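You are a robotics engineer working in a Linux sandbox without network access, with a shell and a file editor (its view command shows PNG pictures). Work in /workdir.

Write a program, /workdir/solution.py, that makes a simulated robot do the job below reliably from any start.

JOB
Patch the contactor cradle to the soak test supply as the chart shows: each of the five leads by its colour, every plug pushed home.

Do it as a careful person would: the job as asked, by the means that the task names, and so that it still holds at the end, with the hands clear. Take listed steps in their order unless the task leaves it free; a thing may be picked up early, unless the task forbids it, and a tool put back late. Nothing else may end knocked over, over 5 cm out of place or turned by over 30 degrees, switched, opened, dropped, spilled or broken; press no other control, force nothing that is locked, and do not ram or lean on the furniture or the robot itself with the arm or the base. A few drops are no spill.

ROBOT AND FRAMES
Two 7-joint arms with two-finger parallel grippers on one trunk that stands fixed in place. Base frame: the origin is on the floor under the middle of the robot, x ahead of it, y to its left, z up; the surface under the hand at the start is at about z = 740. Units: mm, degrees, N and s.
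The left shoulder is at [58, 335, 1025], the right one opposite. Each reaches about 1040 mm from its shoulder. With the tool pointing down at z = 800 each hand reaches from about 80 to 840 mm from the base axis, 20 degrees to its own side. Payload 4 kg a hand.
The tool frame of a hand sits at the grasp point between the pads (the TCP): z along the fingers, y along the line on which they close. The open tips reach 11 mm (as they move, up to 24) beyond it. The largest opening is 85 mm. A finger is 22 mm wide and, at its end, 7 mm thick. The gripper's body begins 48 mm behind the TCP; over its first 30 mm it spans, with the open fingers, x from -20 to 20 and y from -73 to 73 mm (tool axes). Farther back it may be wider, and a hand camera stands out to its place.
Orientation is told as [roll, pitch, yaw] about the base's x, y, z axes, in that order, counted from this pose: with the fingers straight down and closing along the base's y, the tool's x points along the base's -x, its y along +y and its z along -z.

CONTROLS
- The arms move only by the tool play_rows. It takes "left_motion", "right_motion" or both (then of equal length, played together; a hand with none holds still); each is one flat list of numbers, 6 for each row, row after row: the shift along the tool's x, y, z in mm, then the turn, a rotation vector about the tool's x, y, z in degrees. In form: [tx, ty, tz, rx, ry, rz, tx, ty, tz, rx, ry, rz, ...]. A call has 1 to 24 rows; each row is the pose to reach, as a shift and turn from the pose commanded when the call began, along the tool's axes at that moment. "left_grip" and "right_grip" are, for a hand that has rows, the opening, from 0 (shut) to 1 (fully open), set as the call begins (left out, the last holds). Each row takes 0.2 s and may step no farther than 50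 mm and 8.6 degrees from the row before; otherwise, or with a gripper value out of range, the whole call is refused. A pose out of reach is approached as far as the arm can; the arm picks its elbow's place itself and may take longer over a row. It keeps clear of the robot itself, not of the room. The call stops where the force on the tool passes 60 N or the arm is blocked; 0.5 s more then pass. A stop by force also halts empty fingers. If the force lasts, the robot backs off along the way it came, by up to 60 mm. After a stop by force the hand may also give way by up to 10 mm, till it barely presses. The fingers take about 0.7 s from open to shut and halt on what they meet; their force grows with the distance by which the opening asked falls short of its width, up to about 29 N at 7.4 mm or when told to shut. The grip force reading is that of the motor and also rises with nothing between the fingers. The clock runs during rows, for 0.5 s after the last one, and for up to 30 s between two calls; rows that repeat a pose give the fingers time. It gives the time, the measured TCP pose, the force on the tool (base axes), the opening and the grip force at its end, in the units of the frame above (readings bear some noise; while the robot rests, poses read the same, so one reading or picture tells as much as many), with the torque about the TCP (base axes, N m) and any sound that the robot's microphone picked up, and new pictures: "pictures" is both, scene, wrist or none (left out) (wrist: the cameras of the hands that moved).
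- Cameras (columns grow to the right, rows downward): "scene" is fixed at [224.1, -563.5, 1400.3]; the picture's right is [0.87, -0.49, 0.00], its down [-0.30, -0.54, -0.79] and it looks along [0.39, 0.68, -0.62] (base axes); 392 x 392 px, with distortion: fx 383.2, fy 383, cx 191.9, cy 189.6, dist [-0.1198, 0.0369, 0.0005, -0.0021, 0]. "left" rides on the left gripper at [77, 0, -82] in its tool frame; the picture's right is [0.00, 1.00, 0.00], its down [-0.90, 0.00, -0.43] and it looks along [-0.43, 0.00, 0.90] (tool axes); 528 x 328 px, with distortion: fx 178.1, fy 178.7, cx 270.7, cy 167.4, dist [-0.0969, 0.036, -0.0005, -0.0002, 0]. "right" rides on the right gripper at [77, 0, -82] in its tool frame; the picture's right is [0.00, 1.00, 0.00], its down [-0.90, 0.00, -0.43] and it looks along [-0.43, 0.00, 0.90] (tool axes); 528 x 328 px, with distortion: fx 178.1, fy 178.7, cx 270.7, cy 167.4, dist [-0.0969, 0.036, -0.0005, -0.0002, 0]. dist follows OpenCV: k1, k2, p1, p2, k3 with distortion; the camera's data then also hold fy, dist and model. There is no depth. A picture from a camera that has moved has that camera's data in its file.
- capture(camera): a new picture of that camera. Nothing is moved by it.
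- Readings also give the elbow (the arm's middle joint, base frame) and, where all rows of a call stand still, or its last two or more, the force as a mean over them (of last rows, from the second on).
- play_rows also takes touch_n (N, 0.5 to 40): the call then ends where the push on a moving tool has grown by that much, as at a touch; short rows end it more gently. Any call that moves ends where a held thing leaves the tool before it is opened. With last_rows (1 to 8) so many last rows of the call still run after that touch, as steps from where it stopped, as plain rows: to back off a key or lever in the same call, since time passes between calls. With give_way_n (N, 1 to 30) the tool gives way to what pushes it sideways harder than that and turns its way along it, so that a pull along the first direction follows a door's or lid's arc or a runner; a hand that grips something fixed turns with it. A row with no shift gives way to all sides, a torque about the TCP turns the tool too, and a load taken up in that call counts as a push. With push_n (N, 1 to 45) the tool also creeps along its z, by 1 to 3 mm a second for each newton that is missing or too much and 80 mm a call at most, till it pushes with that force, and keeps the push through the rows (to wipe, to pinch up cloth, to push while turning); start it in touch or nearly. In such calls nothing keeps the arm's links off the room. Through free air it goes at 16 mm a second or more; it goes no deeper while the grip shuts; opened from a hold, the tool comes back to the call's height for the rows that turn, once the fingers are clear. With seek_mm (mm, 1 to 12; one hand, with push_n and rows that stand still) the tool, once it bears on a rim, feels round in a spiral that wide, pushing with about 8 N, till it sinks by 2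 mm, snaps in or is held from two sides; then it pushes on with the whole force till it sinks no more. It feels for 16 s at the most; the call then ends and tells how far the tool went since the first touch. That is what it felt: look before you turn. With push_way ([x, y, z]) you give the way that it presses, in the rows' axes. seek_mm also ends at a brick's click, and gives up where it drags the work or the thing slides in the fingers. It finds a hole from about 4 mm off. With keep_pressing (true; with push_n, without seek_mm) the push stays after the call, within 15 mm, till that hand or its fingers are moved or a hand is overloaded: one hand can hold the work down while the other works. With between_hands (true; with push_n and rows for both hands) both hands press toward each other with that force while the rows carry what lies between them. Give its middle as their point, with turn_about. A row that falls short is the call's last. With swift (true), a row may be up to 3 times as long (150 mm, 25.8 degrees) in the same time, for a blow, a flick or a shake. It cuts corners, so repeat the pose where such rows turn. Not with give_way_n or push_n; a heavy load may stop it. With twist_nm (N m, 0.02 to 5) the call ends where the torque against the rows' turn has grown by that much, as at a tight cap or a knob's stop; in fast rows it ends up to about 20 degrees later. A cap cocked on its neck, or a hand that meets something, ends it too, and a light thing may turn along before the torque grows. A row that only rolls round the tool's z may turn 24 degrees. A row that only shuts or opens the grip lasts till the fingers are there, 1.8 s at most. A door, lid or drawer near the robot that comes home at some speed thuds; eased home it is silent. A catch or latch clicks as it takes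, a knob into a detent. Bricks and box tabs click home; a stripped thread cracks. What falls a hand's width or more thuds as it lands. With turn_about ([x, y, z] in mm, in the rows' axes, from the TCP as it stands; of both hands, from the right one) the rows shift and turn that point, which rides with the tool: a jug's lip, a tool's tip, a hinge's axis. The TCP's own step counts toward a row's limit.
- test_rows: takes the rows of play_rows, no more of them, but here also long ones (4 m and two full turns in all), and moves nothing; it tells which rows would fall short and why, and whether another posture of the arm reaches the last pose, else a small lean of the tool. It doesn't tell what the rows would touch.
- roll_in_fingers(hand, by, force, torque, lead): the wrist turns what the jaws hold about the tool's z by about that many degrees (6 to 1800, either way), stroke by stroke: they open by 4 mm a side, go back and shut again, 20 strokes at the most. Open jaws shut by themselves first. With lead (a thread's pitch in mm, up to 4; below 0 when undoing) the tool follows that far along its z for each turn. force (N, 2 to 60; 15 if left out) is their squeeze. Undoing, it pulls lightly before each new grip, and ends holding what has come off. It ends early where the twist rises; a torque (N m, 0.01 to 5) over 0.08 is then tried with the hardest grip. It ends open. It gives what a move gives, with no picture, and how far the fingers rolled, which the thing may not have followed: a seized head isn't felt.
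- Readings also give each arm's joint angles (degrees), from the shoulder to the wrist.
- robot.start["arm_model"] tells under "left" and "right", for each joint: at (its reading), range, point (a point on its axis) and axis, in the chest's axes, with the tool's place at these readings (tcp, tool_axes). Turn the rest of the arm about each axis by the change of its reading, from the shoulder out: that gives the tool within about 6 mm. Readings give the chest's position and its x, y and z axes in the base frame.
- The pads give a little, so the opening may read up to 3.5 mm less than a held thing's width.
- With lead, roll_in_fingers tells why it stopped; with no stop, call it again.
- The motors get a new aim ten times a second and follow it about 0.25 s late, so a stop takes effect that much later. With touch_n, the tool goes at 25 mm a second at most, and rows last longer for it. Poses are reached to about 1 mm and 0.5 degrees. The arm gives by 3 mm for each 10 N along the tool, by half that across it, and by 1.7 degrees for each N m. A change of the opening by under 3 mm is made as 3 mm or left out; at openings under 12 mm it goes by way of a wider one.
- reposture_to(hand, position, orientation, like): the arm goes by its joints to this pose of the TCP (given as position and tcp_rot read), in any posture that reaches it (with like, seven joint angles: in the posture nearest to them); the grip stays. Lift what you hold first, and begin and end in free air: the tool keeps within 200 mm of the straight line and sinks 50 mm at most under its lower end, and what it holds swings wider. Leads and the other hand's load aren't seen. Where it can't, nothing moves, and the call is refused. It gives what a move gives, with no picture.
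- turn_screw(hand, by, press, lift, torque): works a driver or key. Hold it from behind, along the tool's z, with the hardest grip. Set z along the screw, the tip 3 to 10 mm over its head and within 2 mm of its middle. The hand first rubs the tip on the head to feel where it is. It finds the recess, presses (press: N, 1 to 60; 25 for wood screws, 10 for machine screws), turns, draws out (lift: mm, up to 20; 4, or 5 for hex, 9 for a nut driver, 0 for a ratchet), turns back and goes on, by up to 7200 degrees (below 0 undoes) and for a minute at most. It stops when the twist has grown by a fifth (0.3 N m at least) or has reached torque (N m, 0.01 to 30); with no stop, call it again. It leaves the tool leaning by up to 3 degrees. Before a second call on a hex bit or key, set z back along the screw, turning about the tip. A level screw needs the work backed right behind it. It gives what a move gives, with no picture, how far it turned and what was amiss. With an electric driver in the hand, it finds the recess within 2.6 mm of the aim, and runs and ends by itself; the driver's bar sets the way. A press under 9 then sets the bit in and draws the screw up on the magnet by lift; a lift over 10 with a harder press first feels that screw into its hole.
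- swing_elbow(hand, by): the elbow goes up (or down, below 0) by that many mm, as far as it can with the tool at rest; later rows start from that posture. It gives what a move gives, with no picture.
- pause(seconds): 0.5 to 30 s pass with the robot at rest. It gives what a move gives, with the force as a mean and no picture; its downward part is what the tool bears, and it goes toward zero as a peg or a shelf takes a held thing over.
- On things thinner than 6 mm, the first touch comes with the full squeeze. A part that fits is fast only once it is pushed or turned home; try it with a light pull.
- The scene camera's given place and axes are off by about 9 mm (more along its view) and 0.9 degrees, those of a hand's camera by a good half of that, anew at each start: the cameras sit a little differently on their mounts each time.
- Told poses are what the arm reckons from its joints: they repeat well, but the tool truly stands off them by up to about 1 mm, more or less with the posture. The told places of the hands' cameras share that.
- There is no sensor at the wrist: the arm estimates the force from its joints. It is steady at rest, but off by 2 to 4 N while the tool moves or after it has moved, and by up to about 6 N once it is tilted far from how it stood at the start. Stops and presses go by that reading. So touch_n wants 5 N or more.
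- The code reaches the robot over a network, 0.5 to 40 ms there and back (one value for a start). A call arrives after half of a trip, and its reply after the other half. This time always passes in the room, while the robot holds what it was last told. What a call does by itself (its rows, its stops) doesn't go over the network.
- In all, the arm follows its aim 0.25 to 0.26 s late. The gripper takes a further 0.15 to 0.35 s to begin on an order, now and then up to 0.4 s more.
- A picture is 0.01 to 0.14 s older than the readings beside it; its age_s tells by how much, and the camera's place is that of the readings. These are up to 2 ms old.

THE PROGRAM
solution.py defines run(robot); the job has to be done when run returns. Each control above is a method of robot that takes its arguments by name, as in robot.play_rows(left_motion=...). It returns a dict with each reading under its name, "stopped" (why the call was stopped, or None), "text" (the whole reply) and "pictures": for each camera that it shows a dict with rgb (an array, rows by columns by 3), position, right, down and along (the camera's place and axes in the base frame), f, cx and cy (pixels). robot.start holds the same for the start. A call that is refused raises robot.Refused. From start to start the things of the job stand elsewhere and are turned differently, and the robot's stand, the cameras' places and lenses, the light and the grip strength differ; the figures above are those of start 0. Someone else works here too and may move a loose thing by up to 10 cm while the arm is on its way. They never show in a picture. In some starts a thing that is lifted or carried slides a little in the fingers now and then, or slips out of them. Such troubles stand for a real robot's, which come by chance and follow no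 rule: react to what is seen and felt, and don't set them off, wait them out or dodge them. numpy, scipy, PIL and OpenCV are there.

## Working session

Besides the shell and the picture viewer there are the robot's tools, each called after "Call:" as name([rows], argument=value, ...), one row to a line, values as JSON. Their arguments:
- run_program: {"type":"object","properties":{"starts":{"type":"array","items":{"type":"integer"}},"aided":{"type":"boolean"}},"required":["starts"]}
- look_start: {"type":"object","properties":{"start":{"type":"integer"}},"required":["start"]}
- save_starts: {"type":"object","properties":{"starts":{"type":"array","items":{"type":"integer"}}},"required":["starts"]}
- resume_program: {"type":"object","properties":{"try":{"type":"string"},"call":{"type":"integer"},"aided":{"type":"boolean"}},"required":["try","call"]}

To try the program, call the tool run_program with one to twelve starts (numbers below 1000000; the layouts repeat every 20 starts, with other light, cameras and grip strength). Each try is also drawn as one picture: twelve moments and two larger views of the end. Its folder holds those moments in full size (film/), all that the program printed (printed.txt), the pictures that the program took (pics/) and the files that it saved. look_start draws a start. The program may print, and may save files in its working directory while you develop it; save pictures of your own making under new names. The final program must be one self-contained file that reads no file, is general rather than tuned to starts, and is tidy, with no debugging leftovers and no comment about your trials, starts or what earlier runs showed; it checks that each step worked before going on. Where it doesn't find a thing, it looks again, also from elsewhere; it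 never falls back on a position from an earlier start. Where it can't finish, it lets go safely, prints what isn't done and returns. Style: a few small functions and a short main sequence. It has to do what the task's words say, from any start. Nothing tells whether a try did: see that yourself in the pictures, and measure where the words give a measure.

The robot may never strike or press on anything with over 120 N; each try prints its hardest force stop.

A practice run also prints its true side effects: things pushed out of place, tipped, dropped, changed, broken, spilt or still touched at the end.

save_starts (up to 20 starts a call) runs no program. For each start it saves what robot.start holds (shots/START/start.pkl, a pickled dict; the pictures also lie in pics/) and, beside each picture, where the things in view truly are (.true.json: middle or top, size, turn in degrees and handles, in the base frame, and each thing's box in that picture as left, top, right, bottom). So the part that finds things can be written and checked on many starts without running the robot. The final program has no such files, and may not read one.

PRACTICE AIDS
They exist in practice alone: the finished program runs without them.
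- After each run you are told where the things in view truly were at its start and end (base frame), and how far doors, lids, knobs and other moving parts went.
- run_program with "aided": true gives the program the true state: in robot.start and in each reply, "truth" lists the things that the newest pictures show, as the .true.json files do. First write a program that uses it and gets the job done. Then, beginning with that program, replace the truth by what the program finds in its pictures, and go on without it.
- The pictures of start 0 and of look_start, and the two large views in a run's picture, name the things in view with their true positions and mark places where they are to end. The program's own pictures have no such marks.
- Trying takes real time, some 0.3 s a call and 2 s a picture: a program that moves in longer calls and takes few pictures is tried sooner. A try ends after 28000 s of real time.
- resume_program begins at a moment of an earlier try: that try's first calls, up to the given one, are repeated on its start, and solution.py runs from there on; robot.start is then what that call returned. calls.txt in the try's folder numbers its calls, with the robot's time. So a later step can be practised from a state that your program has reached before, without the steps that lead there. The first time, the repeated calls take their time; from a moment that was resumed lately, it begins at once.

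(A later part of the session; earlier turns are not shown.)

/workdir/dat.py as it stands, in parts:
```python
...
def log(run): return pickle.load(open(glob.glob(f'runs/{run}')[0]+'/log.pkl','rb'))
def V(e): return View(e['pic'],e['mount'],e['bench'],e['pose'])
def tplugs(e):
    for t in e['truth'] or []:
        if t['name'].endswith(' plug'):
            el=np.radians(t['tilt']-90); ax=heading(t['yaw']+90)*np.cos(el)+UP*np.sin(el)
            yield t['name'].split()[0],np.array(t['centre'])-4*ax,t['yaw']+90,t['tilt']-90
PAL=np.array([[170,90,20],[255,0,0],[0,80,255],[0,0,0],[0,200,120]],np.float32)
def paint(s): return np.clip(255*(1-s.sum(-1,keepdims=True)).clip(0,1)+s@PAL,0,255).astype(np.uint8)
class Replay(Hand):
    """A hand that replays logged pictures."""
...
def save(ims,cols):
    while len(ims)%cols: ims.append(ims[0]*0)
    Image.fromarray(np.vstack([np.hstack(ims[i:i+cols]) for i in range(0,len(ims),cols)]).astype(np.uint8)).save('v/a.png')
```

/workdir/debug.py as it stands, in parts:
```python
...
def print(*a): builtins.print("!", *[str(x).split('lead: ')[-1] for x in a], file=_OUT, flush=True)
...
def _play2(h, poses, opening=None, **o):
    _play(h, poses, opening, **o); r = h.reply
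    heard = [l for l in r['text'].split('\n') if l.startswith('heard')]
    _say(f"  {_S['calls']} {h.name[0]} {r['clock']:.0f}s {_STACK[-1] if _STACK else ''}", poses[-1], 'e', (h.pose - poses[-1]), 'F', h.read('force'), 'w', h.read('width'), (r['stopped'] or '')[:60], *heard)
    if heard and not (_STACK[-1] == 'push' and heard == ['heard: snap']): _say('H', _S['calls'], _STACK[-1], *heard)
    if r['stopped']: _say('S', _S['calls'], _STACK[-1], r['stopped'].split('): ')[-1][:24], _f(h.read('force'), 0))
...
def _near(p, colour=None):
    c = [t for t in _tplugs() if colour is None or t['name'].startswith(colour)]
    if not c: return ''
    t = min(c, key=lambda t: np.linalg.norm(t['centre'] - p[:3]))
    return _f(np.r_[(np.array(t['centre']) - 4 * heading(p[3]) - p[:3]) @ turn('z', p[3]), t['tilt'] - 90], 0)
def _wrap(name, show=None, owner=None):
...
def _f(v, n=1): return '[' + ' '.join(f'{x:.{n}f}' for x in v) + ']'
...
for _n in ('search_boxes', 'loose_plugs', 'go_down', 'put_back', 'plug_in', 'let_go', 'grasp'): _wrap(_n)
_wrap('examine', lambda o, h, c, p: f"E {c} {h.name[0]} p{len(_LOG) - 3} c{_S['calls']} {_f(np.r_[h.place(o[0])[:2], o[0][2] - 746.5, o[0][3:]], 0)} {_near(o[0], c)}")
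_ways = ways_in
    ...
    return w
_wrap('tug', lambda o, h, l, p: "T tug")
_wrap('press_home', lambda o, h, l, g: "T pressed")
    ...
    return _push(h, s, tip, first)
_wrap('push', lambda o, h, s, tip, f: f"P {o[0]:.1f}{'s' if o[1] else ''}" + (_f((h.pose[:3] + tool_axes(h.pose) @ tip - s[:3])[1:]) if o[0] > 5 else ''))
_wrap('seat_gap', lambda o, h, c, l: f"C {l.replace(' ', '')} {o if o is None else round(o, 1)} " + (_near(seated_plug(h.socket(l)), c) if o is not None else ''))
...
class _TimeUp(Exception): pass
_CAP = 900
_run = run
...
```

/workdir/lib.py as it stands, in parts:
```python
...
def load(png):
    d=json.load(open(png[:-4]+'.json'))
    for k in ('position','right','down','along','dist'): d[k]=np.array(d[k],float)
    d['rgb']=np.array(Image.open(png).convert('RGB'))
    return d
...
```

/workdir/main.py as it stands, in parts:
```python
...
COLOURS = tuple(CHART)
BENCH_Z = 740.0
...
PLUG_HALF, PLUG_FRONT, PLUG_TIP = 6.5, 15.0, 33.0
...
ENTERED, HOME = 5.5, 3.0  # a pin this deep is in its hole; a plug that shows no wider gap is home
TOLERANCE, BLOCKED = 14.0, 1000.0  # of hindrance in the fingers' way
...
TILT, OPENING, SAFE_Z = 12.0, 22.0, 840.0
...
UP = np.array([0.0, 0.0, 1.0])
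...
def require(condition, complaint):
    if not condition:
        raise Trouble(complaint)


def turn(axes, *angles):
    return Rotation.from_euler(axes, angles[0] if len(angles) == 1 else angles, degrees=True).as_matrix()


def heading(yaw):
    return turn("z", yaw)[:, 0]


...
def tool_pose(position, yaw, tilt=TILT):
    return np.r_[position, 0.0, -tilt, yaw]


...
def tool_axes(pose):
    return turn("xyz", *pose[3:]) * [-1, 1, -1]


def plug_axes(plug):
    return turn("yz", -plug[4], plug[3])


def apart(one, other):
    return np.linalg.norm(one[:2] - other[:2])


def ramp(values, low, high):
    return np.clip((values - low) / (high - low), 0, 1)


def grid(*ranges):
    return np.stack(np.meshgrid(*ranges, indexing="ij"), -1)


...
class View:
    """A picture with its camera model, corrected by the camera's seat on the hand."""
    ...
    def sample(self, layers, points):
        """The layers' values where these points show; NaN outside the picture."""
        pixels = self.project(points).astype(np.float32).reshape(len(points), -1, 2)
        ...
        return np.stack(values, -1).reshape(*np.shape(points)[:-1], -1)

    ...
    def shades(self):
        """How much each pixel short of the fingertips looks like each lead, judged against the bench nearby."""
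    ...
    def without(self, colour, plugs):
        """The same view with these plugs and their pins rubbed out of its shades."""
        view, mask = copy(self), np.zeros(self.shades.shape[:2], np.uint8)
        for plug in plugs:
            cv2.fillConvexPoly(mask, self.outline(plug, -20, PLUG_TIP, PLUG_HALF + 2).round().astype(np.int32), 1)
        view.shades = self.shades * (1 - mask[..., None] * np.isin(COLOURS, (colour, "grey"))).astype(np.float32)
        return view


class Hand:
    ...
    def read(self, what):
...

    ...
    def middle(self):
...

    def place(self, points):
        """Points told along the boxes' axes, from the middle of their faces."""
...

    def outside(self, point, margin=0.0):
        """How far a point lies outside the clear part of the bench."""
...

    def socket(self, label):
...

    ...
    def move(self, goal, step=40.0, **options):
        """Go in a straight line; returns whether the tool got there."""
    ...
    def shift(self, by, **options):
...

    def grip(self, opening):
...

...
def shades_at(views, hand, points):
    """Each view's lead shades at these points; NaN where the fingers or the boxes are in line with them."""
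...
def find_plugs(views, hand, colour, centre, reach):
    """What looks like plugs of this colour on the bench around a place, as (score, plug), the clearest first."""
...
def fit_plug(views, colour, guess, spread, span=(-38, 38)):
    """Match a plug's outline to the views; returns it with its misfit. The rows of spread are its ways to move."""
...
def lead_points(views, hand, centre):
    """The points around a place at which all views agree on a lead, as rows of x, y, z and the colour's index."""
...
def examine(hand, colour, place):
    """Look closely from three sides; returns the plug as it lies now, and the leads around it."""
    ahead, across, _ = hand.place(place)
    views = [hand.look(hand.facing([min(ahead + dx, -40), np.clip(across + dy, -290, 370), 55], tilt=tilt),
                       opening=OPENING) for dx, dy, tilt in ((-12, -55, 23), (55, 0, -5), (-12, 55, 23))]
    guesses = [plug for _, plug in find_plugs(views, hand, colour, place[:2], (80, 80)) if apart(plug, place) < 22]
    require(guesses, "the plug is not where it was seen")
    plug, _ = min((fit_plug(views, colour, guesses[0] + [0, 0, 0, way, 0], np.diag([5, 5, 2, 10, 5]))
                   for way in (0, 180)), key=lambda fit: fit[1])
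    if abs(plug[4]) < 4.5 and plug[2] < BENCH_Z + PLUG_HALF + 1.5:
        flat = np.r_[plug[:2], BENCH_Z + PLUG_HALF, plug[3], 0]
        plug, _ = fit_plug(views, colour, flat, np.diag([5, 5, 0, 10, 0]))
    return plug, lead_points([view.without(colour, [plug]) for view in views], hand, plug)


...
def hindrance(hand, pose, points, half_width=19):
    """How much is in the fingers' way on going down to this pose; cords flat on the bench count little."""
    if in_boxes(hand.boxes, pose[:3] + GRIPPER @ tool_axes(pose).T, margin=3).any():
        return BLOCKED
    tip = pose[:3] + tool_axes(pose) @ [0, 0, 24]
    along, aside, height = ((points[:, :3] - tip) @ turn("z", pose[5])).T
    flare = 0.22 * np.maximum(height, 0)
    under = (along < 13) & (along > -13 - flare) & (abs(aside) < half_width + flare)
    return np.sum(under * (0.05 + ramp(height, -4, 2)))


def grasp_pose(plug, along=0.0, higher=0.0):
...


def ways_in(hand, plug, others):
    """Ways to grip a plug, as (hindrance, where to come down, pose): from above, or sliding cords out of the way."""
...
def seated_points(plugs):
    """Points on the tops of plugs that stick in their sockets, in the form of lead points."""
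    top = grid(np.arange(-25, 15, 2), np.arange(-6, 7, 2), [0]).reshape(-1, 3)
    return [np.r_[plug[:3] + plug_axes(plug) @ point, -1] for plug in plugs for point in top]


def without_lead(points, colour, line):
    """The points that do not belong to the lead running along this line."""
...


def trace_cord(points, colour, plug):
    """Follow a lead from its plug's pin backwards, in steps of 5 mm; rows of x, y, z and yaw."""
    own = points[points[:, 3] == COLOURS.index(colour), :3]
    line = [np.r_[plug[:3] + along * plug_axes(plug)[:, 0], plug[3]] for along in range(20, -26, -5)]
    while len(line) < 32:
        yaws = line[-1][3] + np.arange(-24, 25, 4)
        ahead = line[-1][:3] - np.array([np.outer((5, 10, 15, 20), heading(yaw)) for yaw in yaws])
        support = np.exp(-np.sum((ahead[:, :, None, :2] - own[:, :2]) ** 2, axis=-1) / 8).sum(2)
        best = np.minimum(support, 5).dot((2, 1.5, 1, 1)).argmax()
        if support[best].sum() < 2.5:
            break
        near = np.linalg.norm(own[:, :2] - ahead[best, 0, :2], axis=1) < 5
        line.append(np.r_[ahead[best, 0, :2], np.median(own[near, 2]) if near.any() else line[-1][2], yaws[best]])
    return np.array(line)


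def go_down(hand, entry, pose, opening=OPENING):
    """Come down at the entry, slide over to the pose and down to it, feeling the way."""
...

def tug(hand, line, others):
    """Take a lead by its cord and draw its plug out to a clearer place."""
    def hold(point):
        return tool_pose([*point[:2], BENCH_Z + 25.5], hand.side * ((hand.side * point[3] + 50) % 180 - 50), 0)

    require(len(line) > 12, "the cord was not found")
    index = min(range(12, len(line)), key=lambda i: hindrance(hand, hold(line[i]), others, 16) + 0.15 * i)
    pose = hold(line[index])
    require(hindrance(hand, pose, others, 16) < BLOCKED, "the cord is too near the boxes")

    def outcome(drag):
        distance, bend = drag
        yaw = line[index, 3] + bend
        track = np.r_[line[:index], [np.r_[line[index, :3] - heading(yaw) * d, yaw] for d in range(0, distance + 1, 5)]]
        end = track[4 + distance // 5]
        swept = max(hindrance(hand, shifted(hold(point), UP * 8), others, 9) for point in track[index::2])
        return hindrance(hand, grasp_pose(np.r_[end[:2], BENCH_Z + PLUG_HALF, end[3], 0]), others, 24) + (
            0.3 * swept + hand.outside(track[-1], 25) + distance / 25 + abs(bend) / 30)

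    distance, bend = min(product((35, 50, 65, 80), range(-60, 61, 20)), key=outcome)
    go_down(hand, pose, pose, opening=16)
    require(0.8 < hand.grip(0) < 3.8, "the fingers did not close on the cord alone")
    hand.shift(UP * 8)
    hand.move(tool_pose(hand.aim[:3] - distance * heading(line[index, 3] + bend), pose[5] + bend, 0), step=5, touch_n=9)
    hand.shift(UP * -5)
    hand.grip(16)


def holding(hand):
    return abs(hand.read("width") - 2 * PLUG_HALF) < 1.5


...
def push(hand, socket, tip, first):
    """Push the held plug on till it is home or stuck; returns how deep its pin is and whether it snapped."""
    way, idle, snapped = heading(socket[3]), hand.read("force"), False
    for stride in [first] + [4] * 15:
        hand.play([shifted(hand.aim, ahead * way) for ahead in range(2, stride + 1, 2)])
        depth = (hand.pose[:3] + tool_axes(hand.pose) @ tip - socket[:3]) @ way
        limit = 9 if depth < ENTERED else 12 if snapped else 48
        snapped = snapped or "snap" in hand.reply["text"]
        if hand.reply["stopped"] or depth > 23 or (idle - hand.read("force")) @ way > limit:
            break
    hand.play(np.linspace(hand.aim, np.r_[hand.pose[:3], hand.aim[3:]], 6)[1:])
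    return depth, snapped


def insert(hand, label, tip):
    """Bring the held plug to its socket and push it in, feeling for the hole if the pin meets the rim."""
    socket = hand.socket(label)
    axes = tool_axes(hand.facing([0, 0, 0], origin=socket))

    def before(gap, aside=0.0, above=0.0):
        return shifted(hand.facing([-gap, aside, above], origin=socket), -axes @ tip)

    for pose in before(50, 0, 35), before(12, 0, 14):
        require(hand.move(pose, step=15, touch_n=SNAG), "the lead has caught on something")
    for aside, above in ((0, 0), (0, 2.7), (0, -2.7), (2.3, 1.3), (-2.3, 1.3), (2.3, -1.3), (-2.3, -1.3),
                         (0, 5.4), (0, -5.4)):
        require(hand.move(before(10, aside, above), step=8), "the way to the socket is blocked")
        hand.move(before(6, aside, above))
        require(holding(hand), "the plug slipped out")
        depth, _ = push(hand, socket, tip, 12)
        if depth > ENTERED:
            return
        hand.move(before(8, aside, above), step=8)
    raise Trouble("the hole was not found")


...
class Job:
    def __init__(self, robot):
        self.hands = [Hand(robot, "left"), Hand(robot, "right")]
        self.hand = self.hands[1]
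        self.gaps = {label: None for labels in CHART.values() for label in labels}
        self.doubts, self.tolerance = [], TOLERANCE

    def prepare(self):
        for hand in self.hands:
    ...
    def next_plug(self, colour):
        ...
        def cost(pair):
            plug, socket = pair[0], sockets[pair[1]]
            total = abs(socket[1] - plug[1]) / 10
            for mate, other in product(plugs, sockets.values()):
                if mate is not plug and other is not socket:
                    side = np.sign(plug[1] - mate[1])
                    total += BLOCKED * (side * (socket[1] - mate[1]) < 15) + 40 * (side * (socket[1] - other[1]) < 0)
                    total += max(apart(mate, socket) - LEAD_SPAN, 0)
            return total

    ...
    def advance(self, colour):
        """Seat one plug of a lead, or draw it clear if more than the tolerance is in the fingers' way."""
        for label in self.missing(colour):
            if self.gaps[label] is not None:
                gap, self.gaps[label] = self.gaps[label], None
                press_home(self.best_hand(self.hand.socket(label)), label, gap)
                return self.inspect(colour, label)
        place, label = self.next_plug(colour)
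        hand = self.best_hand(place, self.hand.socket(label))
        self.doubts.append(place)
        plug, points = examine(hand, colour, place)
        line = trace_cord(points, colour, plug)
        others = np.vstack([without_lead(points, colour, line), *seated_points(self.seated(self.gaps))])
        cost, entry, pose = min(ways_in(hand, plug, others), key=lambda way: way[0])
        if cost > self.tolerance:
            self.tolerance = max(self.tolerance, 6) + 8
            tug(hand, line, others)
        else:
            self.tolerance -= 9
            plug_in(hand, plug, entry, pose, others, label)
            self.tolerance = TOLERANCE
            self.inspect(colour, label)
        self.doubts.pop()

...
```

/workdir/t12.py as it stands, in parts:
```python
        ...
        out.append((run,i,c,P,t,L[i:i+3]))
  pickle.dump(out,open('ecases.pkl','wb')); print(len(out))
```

```bash
cd /workdir && cat > t14.py <<'E'
from dat import *
import sys
ims=[]
for a in sys.argv[1:]:
    if ':' not in a: L=log(a); continue
    c,i=a.split(':'); i=int(i); h=Replay(L,i); vs=[V(e) for e in L[i:i+3]]
    P=L[i]['pose'][:3]/2+L[i+2]['pose'][:3]/2+[12,0,0]
    G=grid(P[0]+np.arange(70,-110,-.75),P[1]+np.arange(88,-88,-.75),[747.])[:,:,0]
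    for v in vs: ims+=[np.nan_to_num(v.sample(v.rgb,G)).clip(0,255),paint(np.nan_to_num(v.sample(v.shades,G)))]
    for s,g in find_plugs(vs,h,c,P[:2],(80,80))[:3]:
        F=[fit_plug(vs,c,g+[0,0,0,w,0],np.diag([5,5,2,10,5])) for w in (0,180)]
        print(a,round(s,2),(g[:2]-P[:2]).round(),g[3],[(f[0][3].round(),round(f[1])) for f in F])
save(ims,6)
E
python t14.py 013_start0 grey:109 grey:119 grey:138 grey:181
```

```text
grey:109 1.34 [52. -6.] 50.0 [(np.float64(49.0), 56), (np.float64(229.0), 81)]
grey:109 1.31 [18. 26.] 50.0 [(np.float64(53.0), 115), (np.float64(232.0), 163)]
grey:109 0.72 [-62. -80.] 90.0 [(np.float64(95.0), 1027), (np.float64(276.0), 1072)]
grey:119 1.02 [0. 0.] -30.0 [(np.float64(-24.0), 455), (np.float64(157.0), 471)]
grey:119 0.63 [ 2. 78.] -90.0 [(np.float64(-118.0), 540), (np.float64(63.0), 580)]
grey:119 0.48 [-30.  20.] 140.0 [(np.float64(140.0), 629), (np.float64(321.0), 713)]
grey:138 0.94 [ 4. -6.] 140.0 [(np.float64(147.0), 436), (np.float64(328.0), 446)]
grey:138 0.7 [66. 78.] -90.0 [(np.float64(-100.0), 60), (np.float64(82.0), 61)]
grey:138 0.57 [ 36. -18.] -20.0 [(np.float64(-19.0), 389), (np.float64(161.0), 369)]
grey:181 1.28 [-2. -2.] 60.0 [(np.float64(61.0), 163), (np.float64(240.0), 233)]
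grey:181 0.71 [-56. -80.] -130.0 [(np.float64(-122.0), 1132), (np.float64(61.0), 1172)]
grey:181 0.67 [-30. -52.] -120.0 [(np.float64(-112.0), 1095), (np.float64(64.0), 1154)]
```

View /workdir/v/a.png

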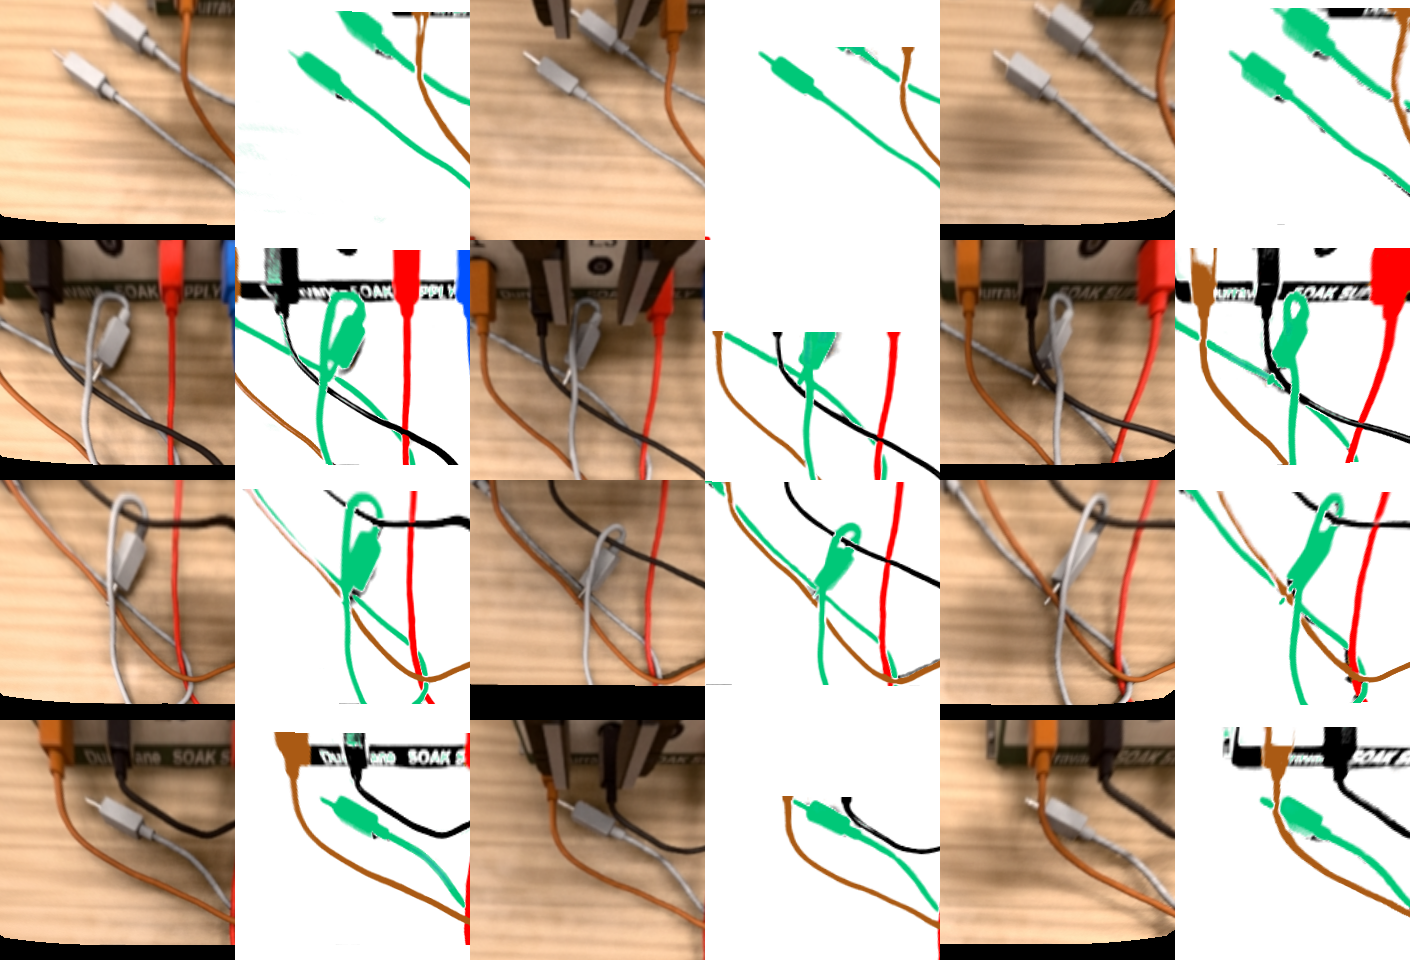

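```bash
cd /workdir && python - <<'E'
s=open('main.py').read()
def rep(a,b):
    global s
    assert s.count(a)==1,(s.count(a),a)
    s=s.replace(a,b)
rep('''        view.shades = self.shades * (1 - mask[..., None] * np.isin(COLOURS, (colour, "grey"))).astype(np.float32)
''','''        view.shades = np.where(mask[..., None] & np.isin(COLOURS, (colour, "grey")), np.nan, self.shades)
''')
rep('''with these plugs and their pins rubbed out of its shades."""''','''with its shades unknown where these plugs and their pins show."""''')
rep('''    guesses = [plug for _, plug in find_plugs(views, hand, colour, place[:2], (80, 80)) if apart(plug, place) < 22]
    require(guesses, "the plug is not where it was seen")
    plug, _ = min((fit_plug(views, colour, guesses[0] + [0, 0, 0, way, 0], np.diag([5, 5, 2, 10, 5]))
''','''    score, guess = max(((score - apart(plug, place) / 80, plug) for score, plug in find_plugs(
        views, hand, colour, place[:2], (80, 80))), key=lambda pair: pair[0], default=(0, None))
    require(score > 0.55, "the plug is not where it was seen")
    plug, _ = min((fit_plug(views, colour, guess + [0, 0, 0, way, 0], np.diag([5, 5, 2, 10, 5]))
''')
rep('''    flare = 0.22 * np.maximum(height, 0)
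    under = (along < 13) & (along > -13 - flare) & (abs(aside) < half_width + flare)
''','''    flare = np.interp(height, (0, 30, 38, 45, 70), (0, 5, 9, 24, 37))
    lean = np.maximum(height, 0) * np.tan(np.radians(pose[4]))
    under = (along < 13 + flare / 5) & (along > lean - 13 - flare / 5) & (abs(aside) < half_width + flare)
''')
rep("np.arange(-6, 7, 2), [0]).reshape(-1, 3)","np.arange(-6, 7, 2), [PLUG_HALF]).reshape(-1, 3)")
rep('''    """Follow a lead from its plug's pin backwards, in steps of 5 mm; rows of x, y, z and yaw."""''',
    '''    """Follow a lead from its plug's tip backwards, in steps of 5 mm; rows of x, y, z and yaw."""''')
rep("for along in range(20, -26, -5)]\n    while len(line) < 32:","for along in range(30, -36, -5)]\n    while len(line) < 38:")
a=s.index('def tug('); b=s.index('def holding')
s=s[:a]+'''def holds(hand, line, others, tried):
    """Ways to take a lead by its pin, body or cord, also askew, as (hindrance, index on the line, pose, opening)."""
    for (index, point), skew in product(enumerate(line), (0, 25, -25)):
        yaw = hand.side * ((hand.side * (point[3] + skew) + 50) % 180 - 50)
        pose = tool_pose([*point[:2], BENCH_Z + 25.5], yaw, 0)
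        opening = (OPENING if 0 < index < 12 else 15) + abs(skew) / 3
        cost = hindrance(hand, pose, others, opening / 2 + 8) + 0.2 * abs(index - 13) + abs(skew) / 12
        yield cost + 8 * sum(apart(pose, other) < 14 for other in tried), index, pose, opening


def drags(hand, line, others, index, pose):
    """Ways to draw a held lead, as (hindrance on the way and afterwards, goal); a plug far behind the hold trails."""
    body = line[6]
    for distance, bend in product((35, 50, 70, 90), range(-180, 180, 30) if index < 16 else range(-60, 61, 20)):
        yaw = line[index, 3] + bend
        track = np.array([np.r_[line[index, :3] - heading(yaw) * d, yaw] for d in range(0, distance + 1, 5)])
        end = np.r_[body[:3] - distance * heading(yaw), body[3]]
        if index >= 16:
            end = np.r_[line[:index], track][6 + distance // 5]
        path = [np.r_[point[:2], pose[2] + 6, pose[3:]] for point in track[::2]]
        cost = hindrance(hand, grasp_pose(np.r_[end[:2], BENCH_Z + PLUG_HALF, end[3], 0]), others, 26)
        cost += 0.3 * max(hindrance(hand, step, others, 12) for step in path) + hand.outside(path[-1], 25)
        yield cost + distance / 25 + abs(bend) / 60, path[-1]


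def tug(hand, line, others, tried):
    """Take a lead where the fingers can get at it and draw its plug out to a clearer place."""
    plans = [(cost + more, pose, opening, goal)
             for cost, index, pose, opening in sorted(holds(hand, line, others, tried), key=lambda hold: hold[0])[:12]
             for more, goal in drags(hand, line, others, index, pose) if cost < BLOCKED]
    require(plans, "the lead is too near the boxes")
    _, pose, opening, goal = min(plans, key=lambda plan: plan[0])
    tried.append(pose)
    go_down(hand, pose, pose, opening)
    require(hand.grip(0) > 0.8, "the fingers closed on nothing")
    hand.shift(UP * 6)
    hand.move(goal, step=5, touch_n=9)
    hand.shift(UP * -4)
    hand.grip(opening)


'''+s[b:]
rep('''    """Push the held plug on till it is home or stuck; returns how deep its pin is and whether it snapped."""
    way, idle, snapped = heading(socket[3]), hand.read("force"), False
''','''    """Push the held plug on till it is home or stuck; returns how deep its pin is."""
    way, idle, snapped = heading(socket[3]), hand.read("force"), False
''')
rep('''        limit = 9 if depth < ENTERED else 12 if snapped else 48
''','''        force, limit = (idle - hand.read("force")) @ way, 9 if depth < ENTERED else 12 if snapped else 48
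''')
rep('''depth > 23 or (idle - hand.read("force")) @ way > limit:''','''depth > 23 or force > limit:''')
rep('''    return depth, snapped
''','''    require(snapped or force > 5 or hand.reply["stopped"], "the pin met nothing")
    return depth
''')
rep('''        depth, _ = push(hand, socket, tip, 12)
        if depth > ENTERED:''','''        if push(hand, socket, tip, 12) > ENTERED:''')
rep("+ 40 * (side * (socket[1] - other[1]) < 0)","+ 100 * (side * (socket[1] - other[1]) < 0)")
rep("tug(hand, line, others)\n","tug(hand, line, others, self.tugs)\n")
rep("        self.doubts, self.tolerance = [], TOLERANCE\n\n","        self.doubts, self.tugs, self.tolerance = [], [], TOLERANCE\n\n")
rep("        self.doubts, self.tolerance = [], TOLERANCE\n        for","        self.doubts, self.tugs, self.tolerance = [], [], TOLERANCE\n        for")
open('main.py','w').write(s)
d=open('debug.py').read()
d=d.replace('''_wrap('tug', lambda o, h, l, p: "T tug")''','''_wrap('tug', lambda o, h, l, p, t: f"T tug i{np.linalg.norm(l[:, :2] - t[-1][:2], axis=1).argmin()} {_f(h.pose[:2] - t[-1][:2], 0)}")''')
d=d.replace('''f"P {o[0]:.1f}{'s' if o[1] else ''}"''','''f"P {o:.1f}{'s' if _S.pop('snap', 0) else ''}"''').replace("if o[0] > 5 else","if o > 5 else")
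d=d.replace("    if heard and not","    if heard == ['heard: snap']: _S['snap'] = 1\n    if heard and not")
open('debug.py','w').write(d)
E
grep -n "force > 5" -B14 -A2 main.py | head -30; cat > t15.py <<'E'
from dat import *
import main_v3 as old, sys, time
C=pickle.load(open('ecases.pkl','rb'))
class OldReplay(Replay):
    def look(s,*a,**k):
        s.e=s.L[s.i]; s.i+=1; return old.View(s.e['pic'],s.mount,s.bench,s.e['pose'])
def best(M,h,c,P,seat):
    plug,pts=M.examine(h,c,P); line=M.trace_cord(pts,c,plug)
    others=np.vstack([M.without_lead(pts,c,line),*M.seated_points(seat)])
    w=list(M.ways_in(h,plug,others)); return min(x[0] for x in w),min(x[0] for x in w[:8])
k=int(sys.argv[1])
for run,i,c,P,t,E in C[k::2]:
    h=Replay(E,0); seat=[np.r_[x[1],h.middle[3],0] for x in tplugs(E[0]) if x[1][2]>770]
    try: a=best(old,OldReplay(E,0),c,P,seat); b=best(main,h,c,P,seat)
    except Exception as e: print(run,i,c,repr(e)[:50]); continue
    if abs(a[0]-b[0])>3: print(run[2:],i,c,np.round(a),np.round(b))
E
(timeout 560 python t15.py 0 > o0.txt 2>&1 & timeout 560 python t15.py 1 > o1.txt 2>&1; wait); cat o0.txt o1.txt | sort
```

```text
638-    return plug_axes(plug) @ [along + PLUG_TIP, 0, height] @ tool_axes(hand.pose)
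639-
640-
641-def push(hand, socket, tip, first):
642-    """Push the held plug on till it is home or stuck; returns how deep its pin is."""
643-    way, idle, snapped = heading(socket[3]), hand.read("force"), False
644-    for stride in [first] + [4] * 15:
645-        hand.play([shifted(hand.aim, ahead * way) for ahead in range(2, stride + 1, 2)])
646-        depth = (hand.pose[:3] + tool_axes(hand.pose) @ tip - socket[:3]) @ way
647-        force, limit = (idle - hand.read("force")) @ way, 9 if depth < ENTERED else 12 if snapped else 48
648-        snapped = snapped or "snap" in hand.reply["text"]
649-        if hand.reply["stopped"] or depth > 23 or force > limit:
650-            break
651-    hand.play(np.linspace(hand.aim, np.r_[hand.pose[:3], hand.aim[3:]], 6)[1:])
652:    require(snapped or force > 5 or hand.reply["stopped"], "the pin met nothing")
653-    return depth
654-
2_start0 45 red [10. 40.] [19. 72.]
2_start13 37 red [54. 70.] [58. 89.]
2_start13 50 red [1. 1.] [5. 5.]
2_start13 95 grey [10. 45.] [14. 50.]
2_start16 127 black [12. 51.] [27. 33.]
2_start16 140 grey [22. 39.] [32. 43.]
2_start2 45 red [2. 2.] [11. 12.]
3_start0 126 grey [52. 52.] [49. 49.]
3_start0 181 grey [112. 112.] [125. 125.]
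3_start0 186 grey [90. 90.] [98. 98.]
3_start0 45 red [10. 38.] [19. 72.]
3_start12 94 black [0. 0.] [ 5. 27.]
3_start14 77 black [0. 0.] [3. 5.]
3_start16 132 grey [11. 30.] [15. 34.]
3_start16 74 black [13. 45.] [32. 51.]
3_start19 53 blue [0. 0.] [3. 3.]
3_start19 77 black [0. 0.] [ 5. 24.]
3_start3 83 black [7. 7.] [3. 3.]
3_start7 61 blue [28. 28.] [24. 24.]
3_start7 82 black [0. 0.] [ 7. 36.]
```

```bash
cd /workdir && python ex.py 013_start12 black:94 013_start7 black:82 013_start0 red:45 013_start3 black:76 013_start16 black:95 012_start2 red:45
```

```text
black:94 [ 485.2 -255.5  746.5  -37.3    0. ] 5.3 26.7
black:82 [ 508.3 -208.7  746.5  -28.6    0. ] 6.6 36.0
red:45 [536.2 200.9 746.5  15.3   0. ] 19.1 72.5
black:76 [ 419.  -134.4  746.5   -5.3    0. ] 3.4 3.4
black:95 [ 490.8 -119.7  746.5  -62.3    0. ] 4.2 4.2
red:45 [553.4 187.9 746.5  49.7   0. ] 10.9 12.3
```

View /workdir/v/a.png

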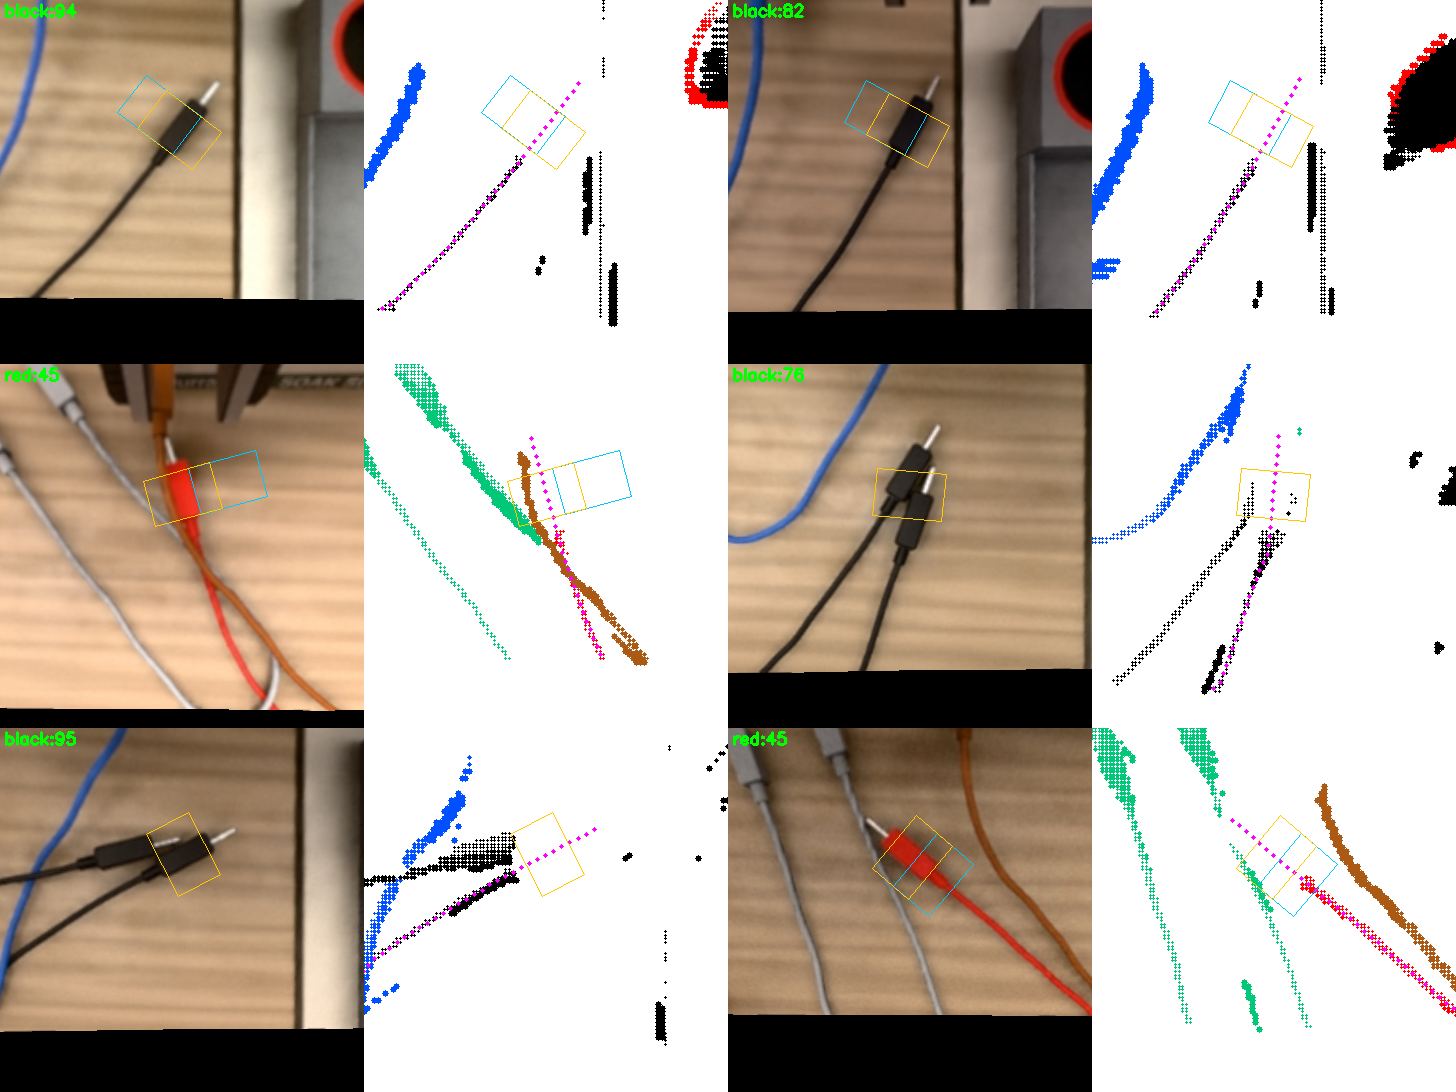

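```bash
cd /workdir && python - <<'E'
s=open('main.py').read()
def rep(a,b):
    global s
    assert s.count(a)==1,(s.count(a),a)
    s=s.replace(a,b)
rep('''        view.shades = np.where(mask[..., None] & np.isin(COLOURS, (colour, "grey")), np.nan, self.shades)
''','''        view.shades = self.shades * (1 - mask[..., None] * np.isin(COLOURS, (colour, "grey"))).astype(np.float32)
''')
rep('''with its shades unknown where these plugs and their pins show."""''','''with these plugs and their pins rubbed out of its shades."""''')
rep('''    flare = np.interp(height, (0, 30, 38, 45, 70), (0, 5, 9, 24, 37))
    lean = np.maximum(height, 0) * np.tan(np.radians(pose[4]))
    under = (along < 13 + flare / 5) & (along > lean - 13 - flare / 5) & (abs(aside) < half_width + flare)
''','''    flare, lean = np.outer((0.22, np.sin(np.radians(pose[4]))), np.maximum(height, 0))
    under = (along < 13) & (along > lean - 13) & (abs(aside) < half_width + flare)
''')
rep("grid(np.arange(-25, 15, 2), np.arange(-6, 7, 2), [PLUG_HALF]).reshape(-1, 3)","grid(np.arange(-27, 15, 2), np.arange(-12, 13, 2), [0]).reshape(-1, 3)")
rep('''"""Points on the tops of plugs that stick in their sockets, in the form of lead points."""''','''"""Lead points on plugs in their sockets, and beside them as far as the knuckles need room."""''')
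open('main.py','w').write(s)
E
cat > t16.py <<'E'
from dat import *
import sys
C=pickle.load(open('ecases.pkl','rb'))
for run,i,c,P,t,E in C[int(sys.argv[1])::2]:
    h=Replay(E,0); vs=[V(e) for e in E]
    s,g=max(((s-apart(p,P)/80,p) for s,p in find_plugs(vs,h,c,P[:2],(80,80))),key=lambda x:x[0])
    p,cost=fit_plug(vs,c,g,np.diag([5,5,2,10,5]))
    # own shade beside the body, seen from the better side
    out=[]
    for side in (1,-1):
        pts=p[:3]+grid(np.arange(-14,15,2),side*np.arange(9.5,16,2),[2])[:,:,0]@plug_axes(p).T
        sh=shades_at(vs,h,pts)[...,COLOURS.index(c)]
        out.append(np.nan_to_num(np.fmin.reduce(sh)).mean())
    T={(round(x[1][0]),round(x[1][1])) for e in E for x in tplugs(e) if x[0]==c}
    near=sorted(np.linalg.norm(np.array(x)-p[:2]) for x in T)
    print(f'{max(out):.2f} {cost:.0f} {s:.2f}',run[2:],i,c,np.round(near[:2]))
E
(timeout 560 python t16.py 0 > o0.txt 2>&1 & timeout 560 python t16.py 1 > o1.txt 2>&1; wait); cat o0.txt o1.txt | sort -r | head -26; echo; cat o0.txt o1.txt | sort -k2 -n -r | head -22 | cut -d' ' -f2,4,5,6 | tr '\n' ';'
```

```text
0.83 680 0.92 3_start16 74 black [ 4. 12.]
0.80 674 0.93 2_start16 127 black [ 5. 11.]
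0.49 688 0.99 3_start3 83 black [ 7. 21.]
0.46 722 1.02 3_start3 92 black [ 7. 21.]
0.45 737 1.03 3_start3 101 black [ 8. 19.]
0.42 576 0.73 3_start3 110 black [ 7. 20.]
0.39 688 1.01 3_start3 76 black [ 7. 20.]
0.25 521 0.97 3_start3 69 black [11. 16.]
0.23 350 1.01 3_start16 114 black [ 1. 33.]
0.17 864 0.85 3_start16 100 black [ 4. 29.]
0.17 839 0.85 3_start16 105 black [ 2. 29.]
0.14 81 1.26 2_start0 95 grey [ 2. 47.]
0.13 81 1.17 2_start0 130 grey [ 2. 53.]
0.12 85 1.15 2_start0 169 grey [ 3. 58.]
0.12 445 1.04 3_start16 95 black [ 2. 34.]
0.11 75 1.22 2_start0 90 grey [ 2. 47.]
0.10 82 1.08 2_start0 211 grey [ 3. 63.]
0.09 73 1.24 2_start0 85 grey [ 1. 46.]
0.08 77 1.26 3_start0 90 grey [ 2. 47.]
0.07 72 1.26 3_start0 95 grey [ 2. 47.]
0.07 71 1.27 3_start0 100 grey [ 2. 48.]
0.06 76 1.27 3_start0 85 grey [ 2. 47.]
0.04 857 1.08 2_start13 50 red [  1. 247.]
0.02 115 1.09 3_start0 146 grey [  5. 304.]
0.01 121 1.22 3_start0 176 grey [  5. 288.]
0.00 98 1.28 3_start3 21 brown [ 3. 49.]

864 3_start16 100 black;857 2_start13 50 red;839 3_start16 105 black;737 3_start3 101 black;722 3_start3 92 black;688 3_start3 83 black;688 3_start3 76 black;680 3_start16 74 black;674 2_start16 127 black;664 2_start13 42 red;576 3_start3 110 black;521 3_start3 69 black;505 3_start0 119 grey;502 3_start0 126 grey;474 3_start0 133 grey;445 3_start16 95 black;438 3_start0 138 grey;411 2_start13 37 red;350 3_start16 114 black;324 2_start16 145 grey;316 2_start2 45 red;258 3_start7 82 black;
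```

```bash
cd /workdir && python - <<'E'
s=open('main.py').read()
def rep(a,b):
    global s
    assert s.count(a)==1,(s.count(a),a)
    s=s.replace(a,b)
rep("range(30, -36, -5)","range(30, -31, -5)")
rep('''returns the plug as it lies now, and the leads around it."""''','''returns the plug as it lies now, its misfit and the leads around it."""''')
rep("    plug, _ = min((fit_plug(views, colour, guess + [0, 0, 0, way, 0], np.diag([5, 5, 2, 10, 5]))\n                   for way","    plug, misfit = min((fit_plug(views, colour, guess + [0, 0, 0, way, 0], np.diag([5, 5, 2, 10, 5]))\n                        for way")
rep("    return plug, lead_points(","    return plug, misfit, lead_points(")
rep("plug, points = examine(hand, colour, place)","plug, misfit, points = examine(hand, colour, place)")
rep("        if cost > self.tolerance:","        if cost + 16 * ramp(misfit, 350, 600) > self.tolerance:")
a=s.index('def tug('); b=s.index('def holding')
s=s[:a]+'''def plan_tug(hand, line, others, tried):
    """The hold, the opening for it and the goal that together meet the least hindrance."""
    plans = [(cost + more, pose, opening, goal)
             for cost, index, pose, opening in sorted(holds(hand, line, others, tried), key=lambda hold: hold[0])[:12]
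             for more, goal in drags(hand, line, others, index, pose) if cost < BLOCKED]
    require(plans, "the lead is too near the boxes")
    return min(plans, key=lambda plan: plan[0])[1:]


def tug(hand, line, others, tried):
    """Take a lead where the fingers can get at it and draw its plug out to a clearer place."""
    pose, opening, goal = plan_tug(hand, line, others, tried)
    tried.append(pose)
    go_down(hand, pose, pose, opening)
    require(hand.grip(0) > 0.8, "the fingers closed on nothing")
    hand.shift(UP * 6)
    hand.move(goal, step=5, touch_n=9)
    hand.shift(UP * -4)
    hand.grip(opening)


'''+s[b:]
open('main.py','w').write(s)
d=open('debug.py').read()
d=d.replace('''{_near(o[0], c)}")''','''{_near(o[0], c)}" + (f" m{o[1]:.0f}" if o[1] > 300 else ''))''')
open('debug.py','w').write(d)
E
cat > ex.py <<'E'
# ex.py run colour:pic ... -> examine views, top-down, with the chosen way in (yellow/cyan) and the tug (green)
from dat import *
import sys,time
ims=[]
for a in sys.argv[1:]:
    if ':' not in a: L=log(a); continue
    c,i=a.split(':')[:2]; i=int(i); vs=[V(e) for e in L[i:i+3]]; h=Replay(L,i)
    P=L[i]['pose'][:3]/2+L[i+2]['pose'][:3]/2+[12,0,0]
    if h.place(P)[0]>-30: P[0]+=15
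    try: plug,m,pts=examine(h,c,P); F=True
    except Trouble: plug=np.r_[P,0,0]; pts=lead_points(vs,h,plug); F=False
    K=.8; G=grid(plug[0]+np.arange(70,-130,-K),plug[1]+np.arange(96,-96,-K),[748.])[:,:,0]
    im=np.nan_to_num(vs[1].sample(vs[1].rgb,G)).clip(0,255).astype(np.uint8).copy(); b=np.full_like(im,255)
    px=lambda p:(int((G[0,0,1]-p[1])/K),int((G[0,0,0]-p[0])/K))
    for p in pts[np.argsort(pts[:,2])]:
        cv2.circle(b,px(p),(2 if p[2]>752 else 1),PAL[int(p[3])].tolist(),-1)
    if F:
        seat=[np.r_[x[1],h.middle[3],0] for e in L[i:i+1] for x in tplugs(e) if x[1][2]>770]
        line=trace_cord(pts,c,plug); others=np.vstack([without_lead(pts,c,line),*seated_points(seat)])
        for p in line: cv2.circle(b,px(p),1,(255,0,255),-1)
        for s in seat: cv2.polylines(b,[np.array([px(s[:2]+[x,y]) for x,y in((-25,-6),(15,-6),(15,6),(-25,6))])],True,(128,128,128),1)
        w=list(ways_in(h,plug,others)); cost,e,q=min(w,key=lambda x:x[0]); R=[(e,(0,200,255),19),(q,(255,200,0),19)]
        t=time.time()
        try:
            po,op,go=plan_tug(h,line,others,[]); R+=[(po,(0,200,0),op/2+7)]
            for k in (im,b): cv2.arrowedLine(k,px(po),px(go),(0,200,0),1)
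        except Trouble as e: print(e)
        for r,col,hw in R:
            tip=r[:3]+tool_axes(r)@[0,0,24]
            for k in (im,b): cv2.polylines(k,[np.array([px(tip+turn('z',r[5])@[x,y,0]) for x,y in((-12,-hw),(12,-hw),(12,hw),(-12,hw))])],True,col,1)
        print(a,'m%.0f'%m,round(cost,1),'%.1fs'%(time.time()-t),end='; ')
    cv2.putText(im,a,(4,16),0,0.55,(0,255,0),2); ims+=[im,b]
save(ims,6)
E
python ex.py 013_start0 grey:85 grey:119 grey:146 grey:181 013_start3 black:69 black:118 013_start16 black:69 black:74 black:100 013_start12 red:47 red:57 013_start19 grey:85 013_start7 blue:61 012_start13 red:37 012_start16 grey:140
```

```text
grey:85 m76 1000.0 0.6s; grey:119 m504 86.4 1.0s; grey:146 m113 1000.0 0.7s; grey:181 m163 175.5 0.7s; black:69 m584 1.5 0.7s; black:118 m128 29.0 0.8s; black:69 m92 6.9 0.6s; black:74 m540 4.6 1.0s; black:100 m867 3.0 0.9s; red:47 m66 14.0 0.9s; red:57 m64 34.7 0.9s; grey:85 m62 1000.0 0.8s; blue:61 m95 35.4 0.7s; red:37 m410 53.5 0.5s; grey:140 m129 51.6 0.7s; 
```

View /workdir/v/a.png

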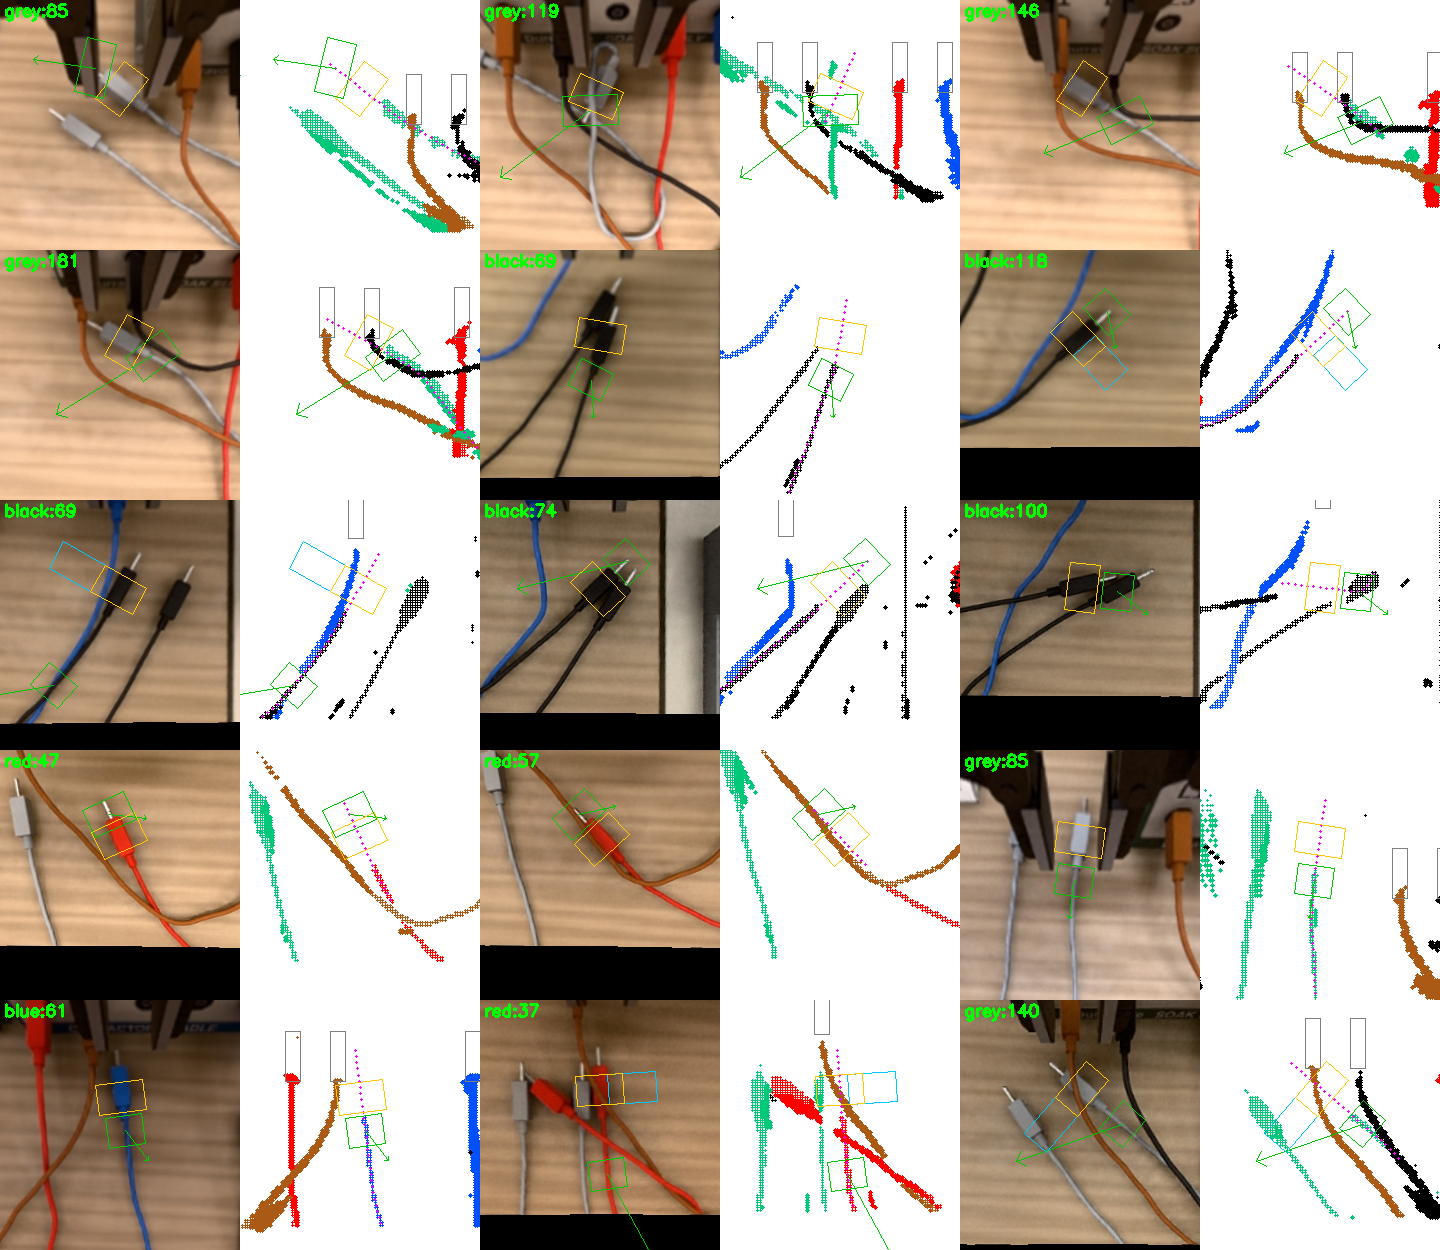

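```bash
cd /workdir && sed -i 's/cost += 0.3 \* max(hindrance(hand, step, others, 12)/cost += 0.5 * max(hindrance(hand, step, others, 12)/' main.py && sed -i 's/^_CAP = 900/_CAP = 1000/' debug.py && cat main.py debug.py > solution.py && python -c "import solution" && python -m pyflakes main.py 2>/dev/null; rm -f log.txt; cp main.py main_v4.py; awk 'length>120' main.py
```

```text
(no output)
```

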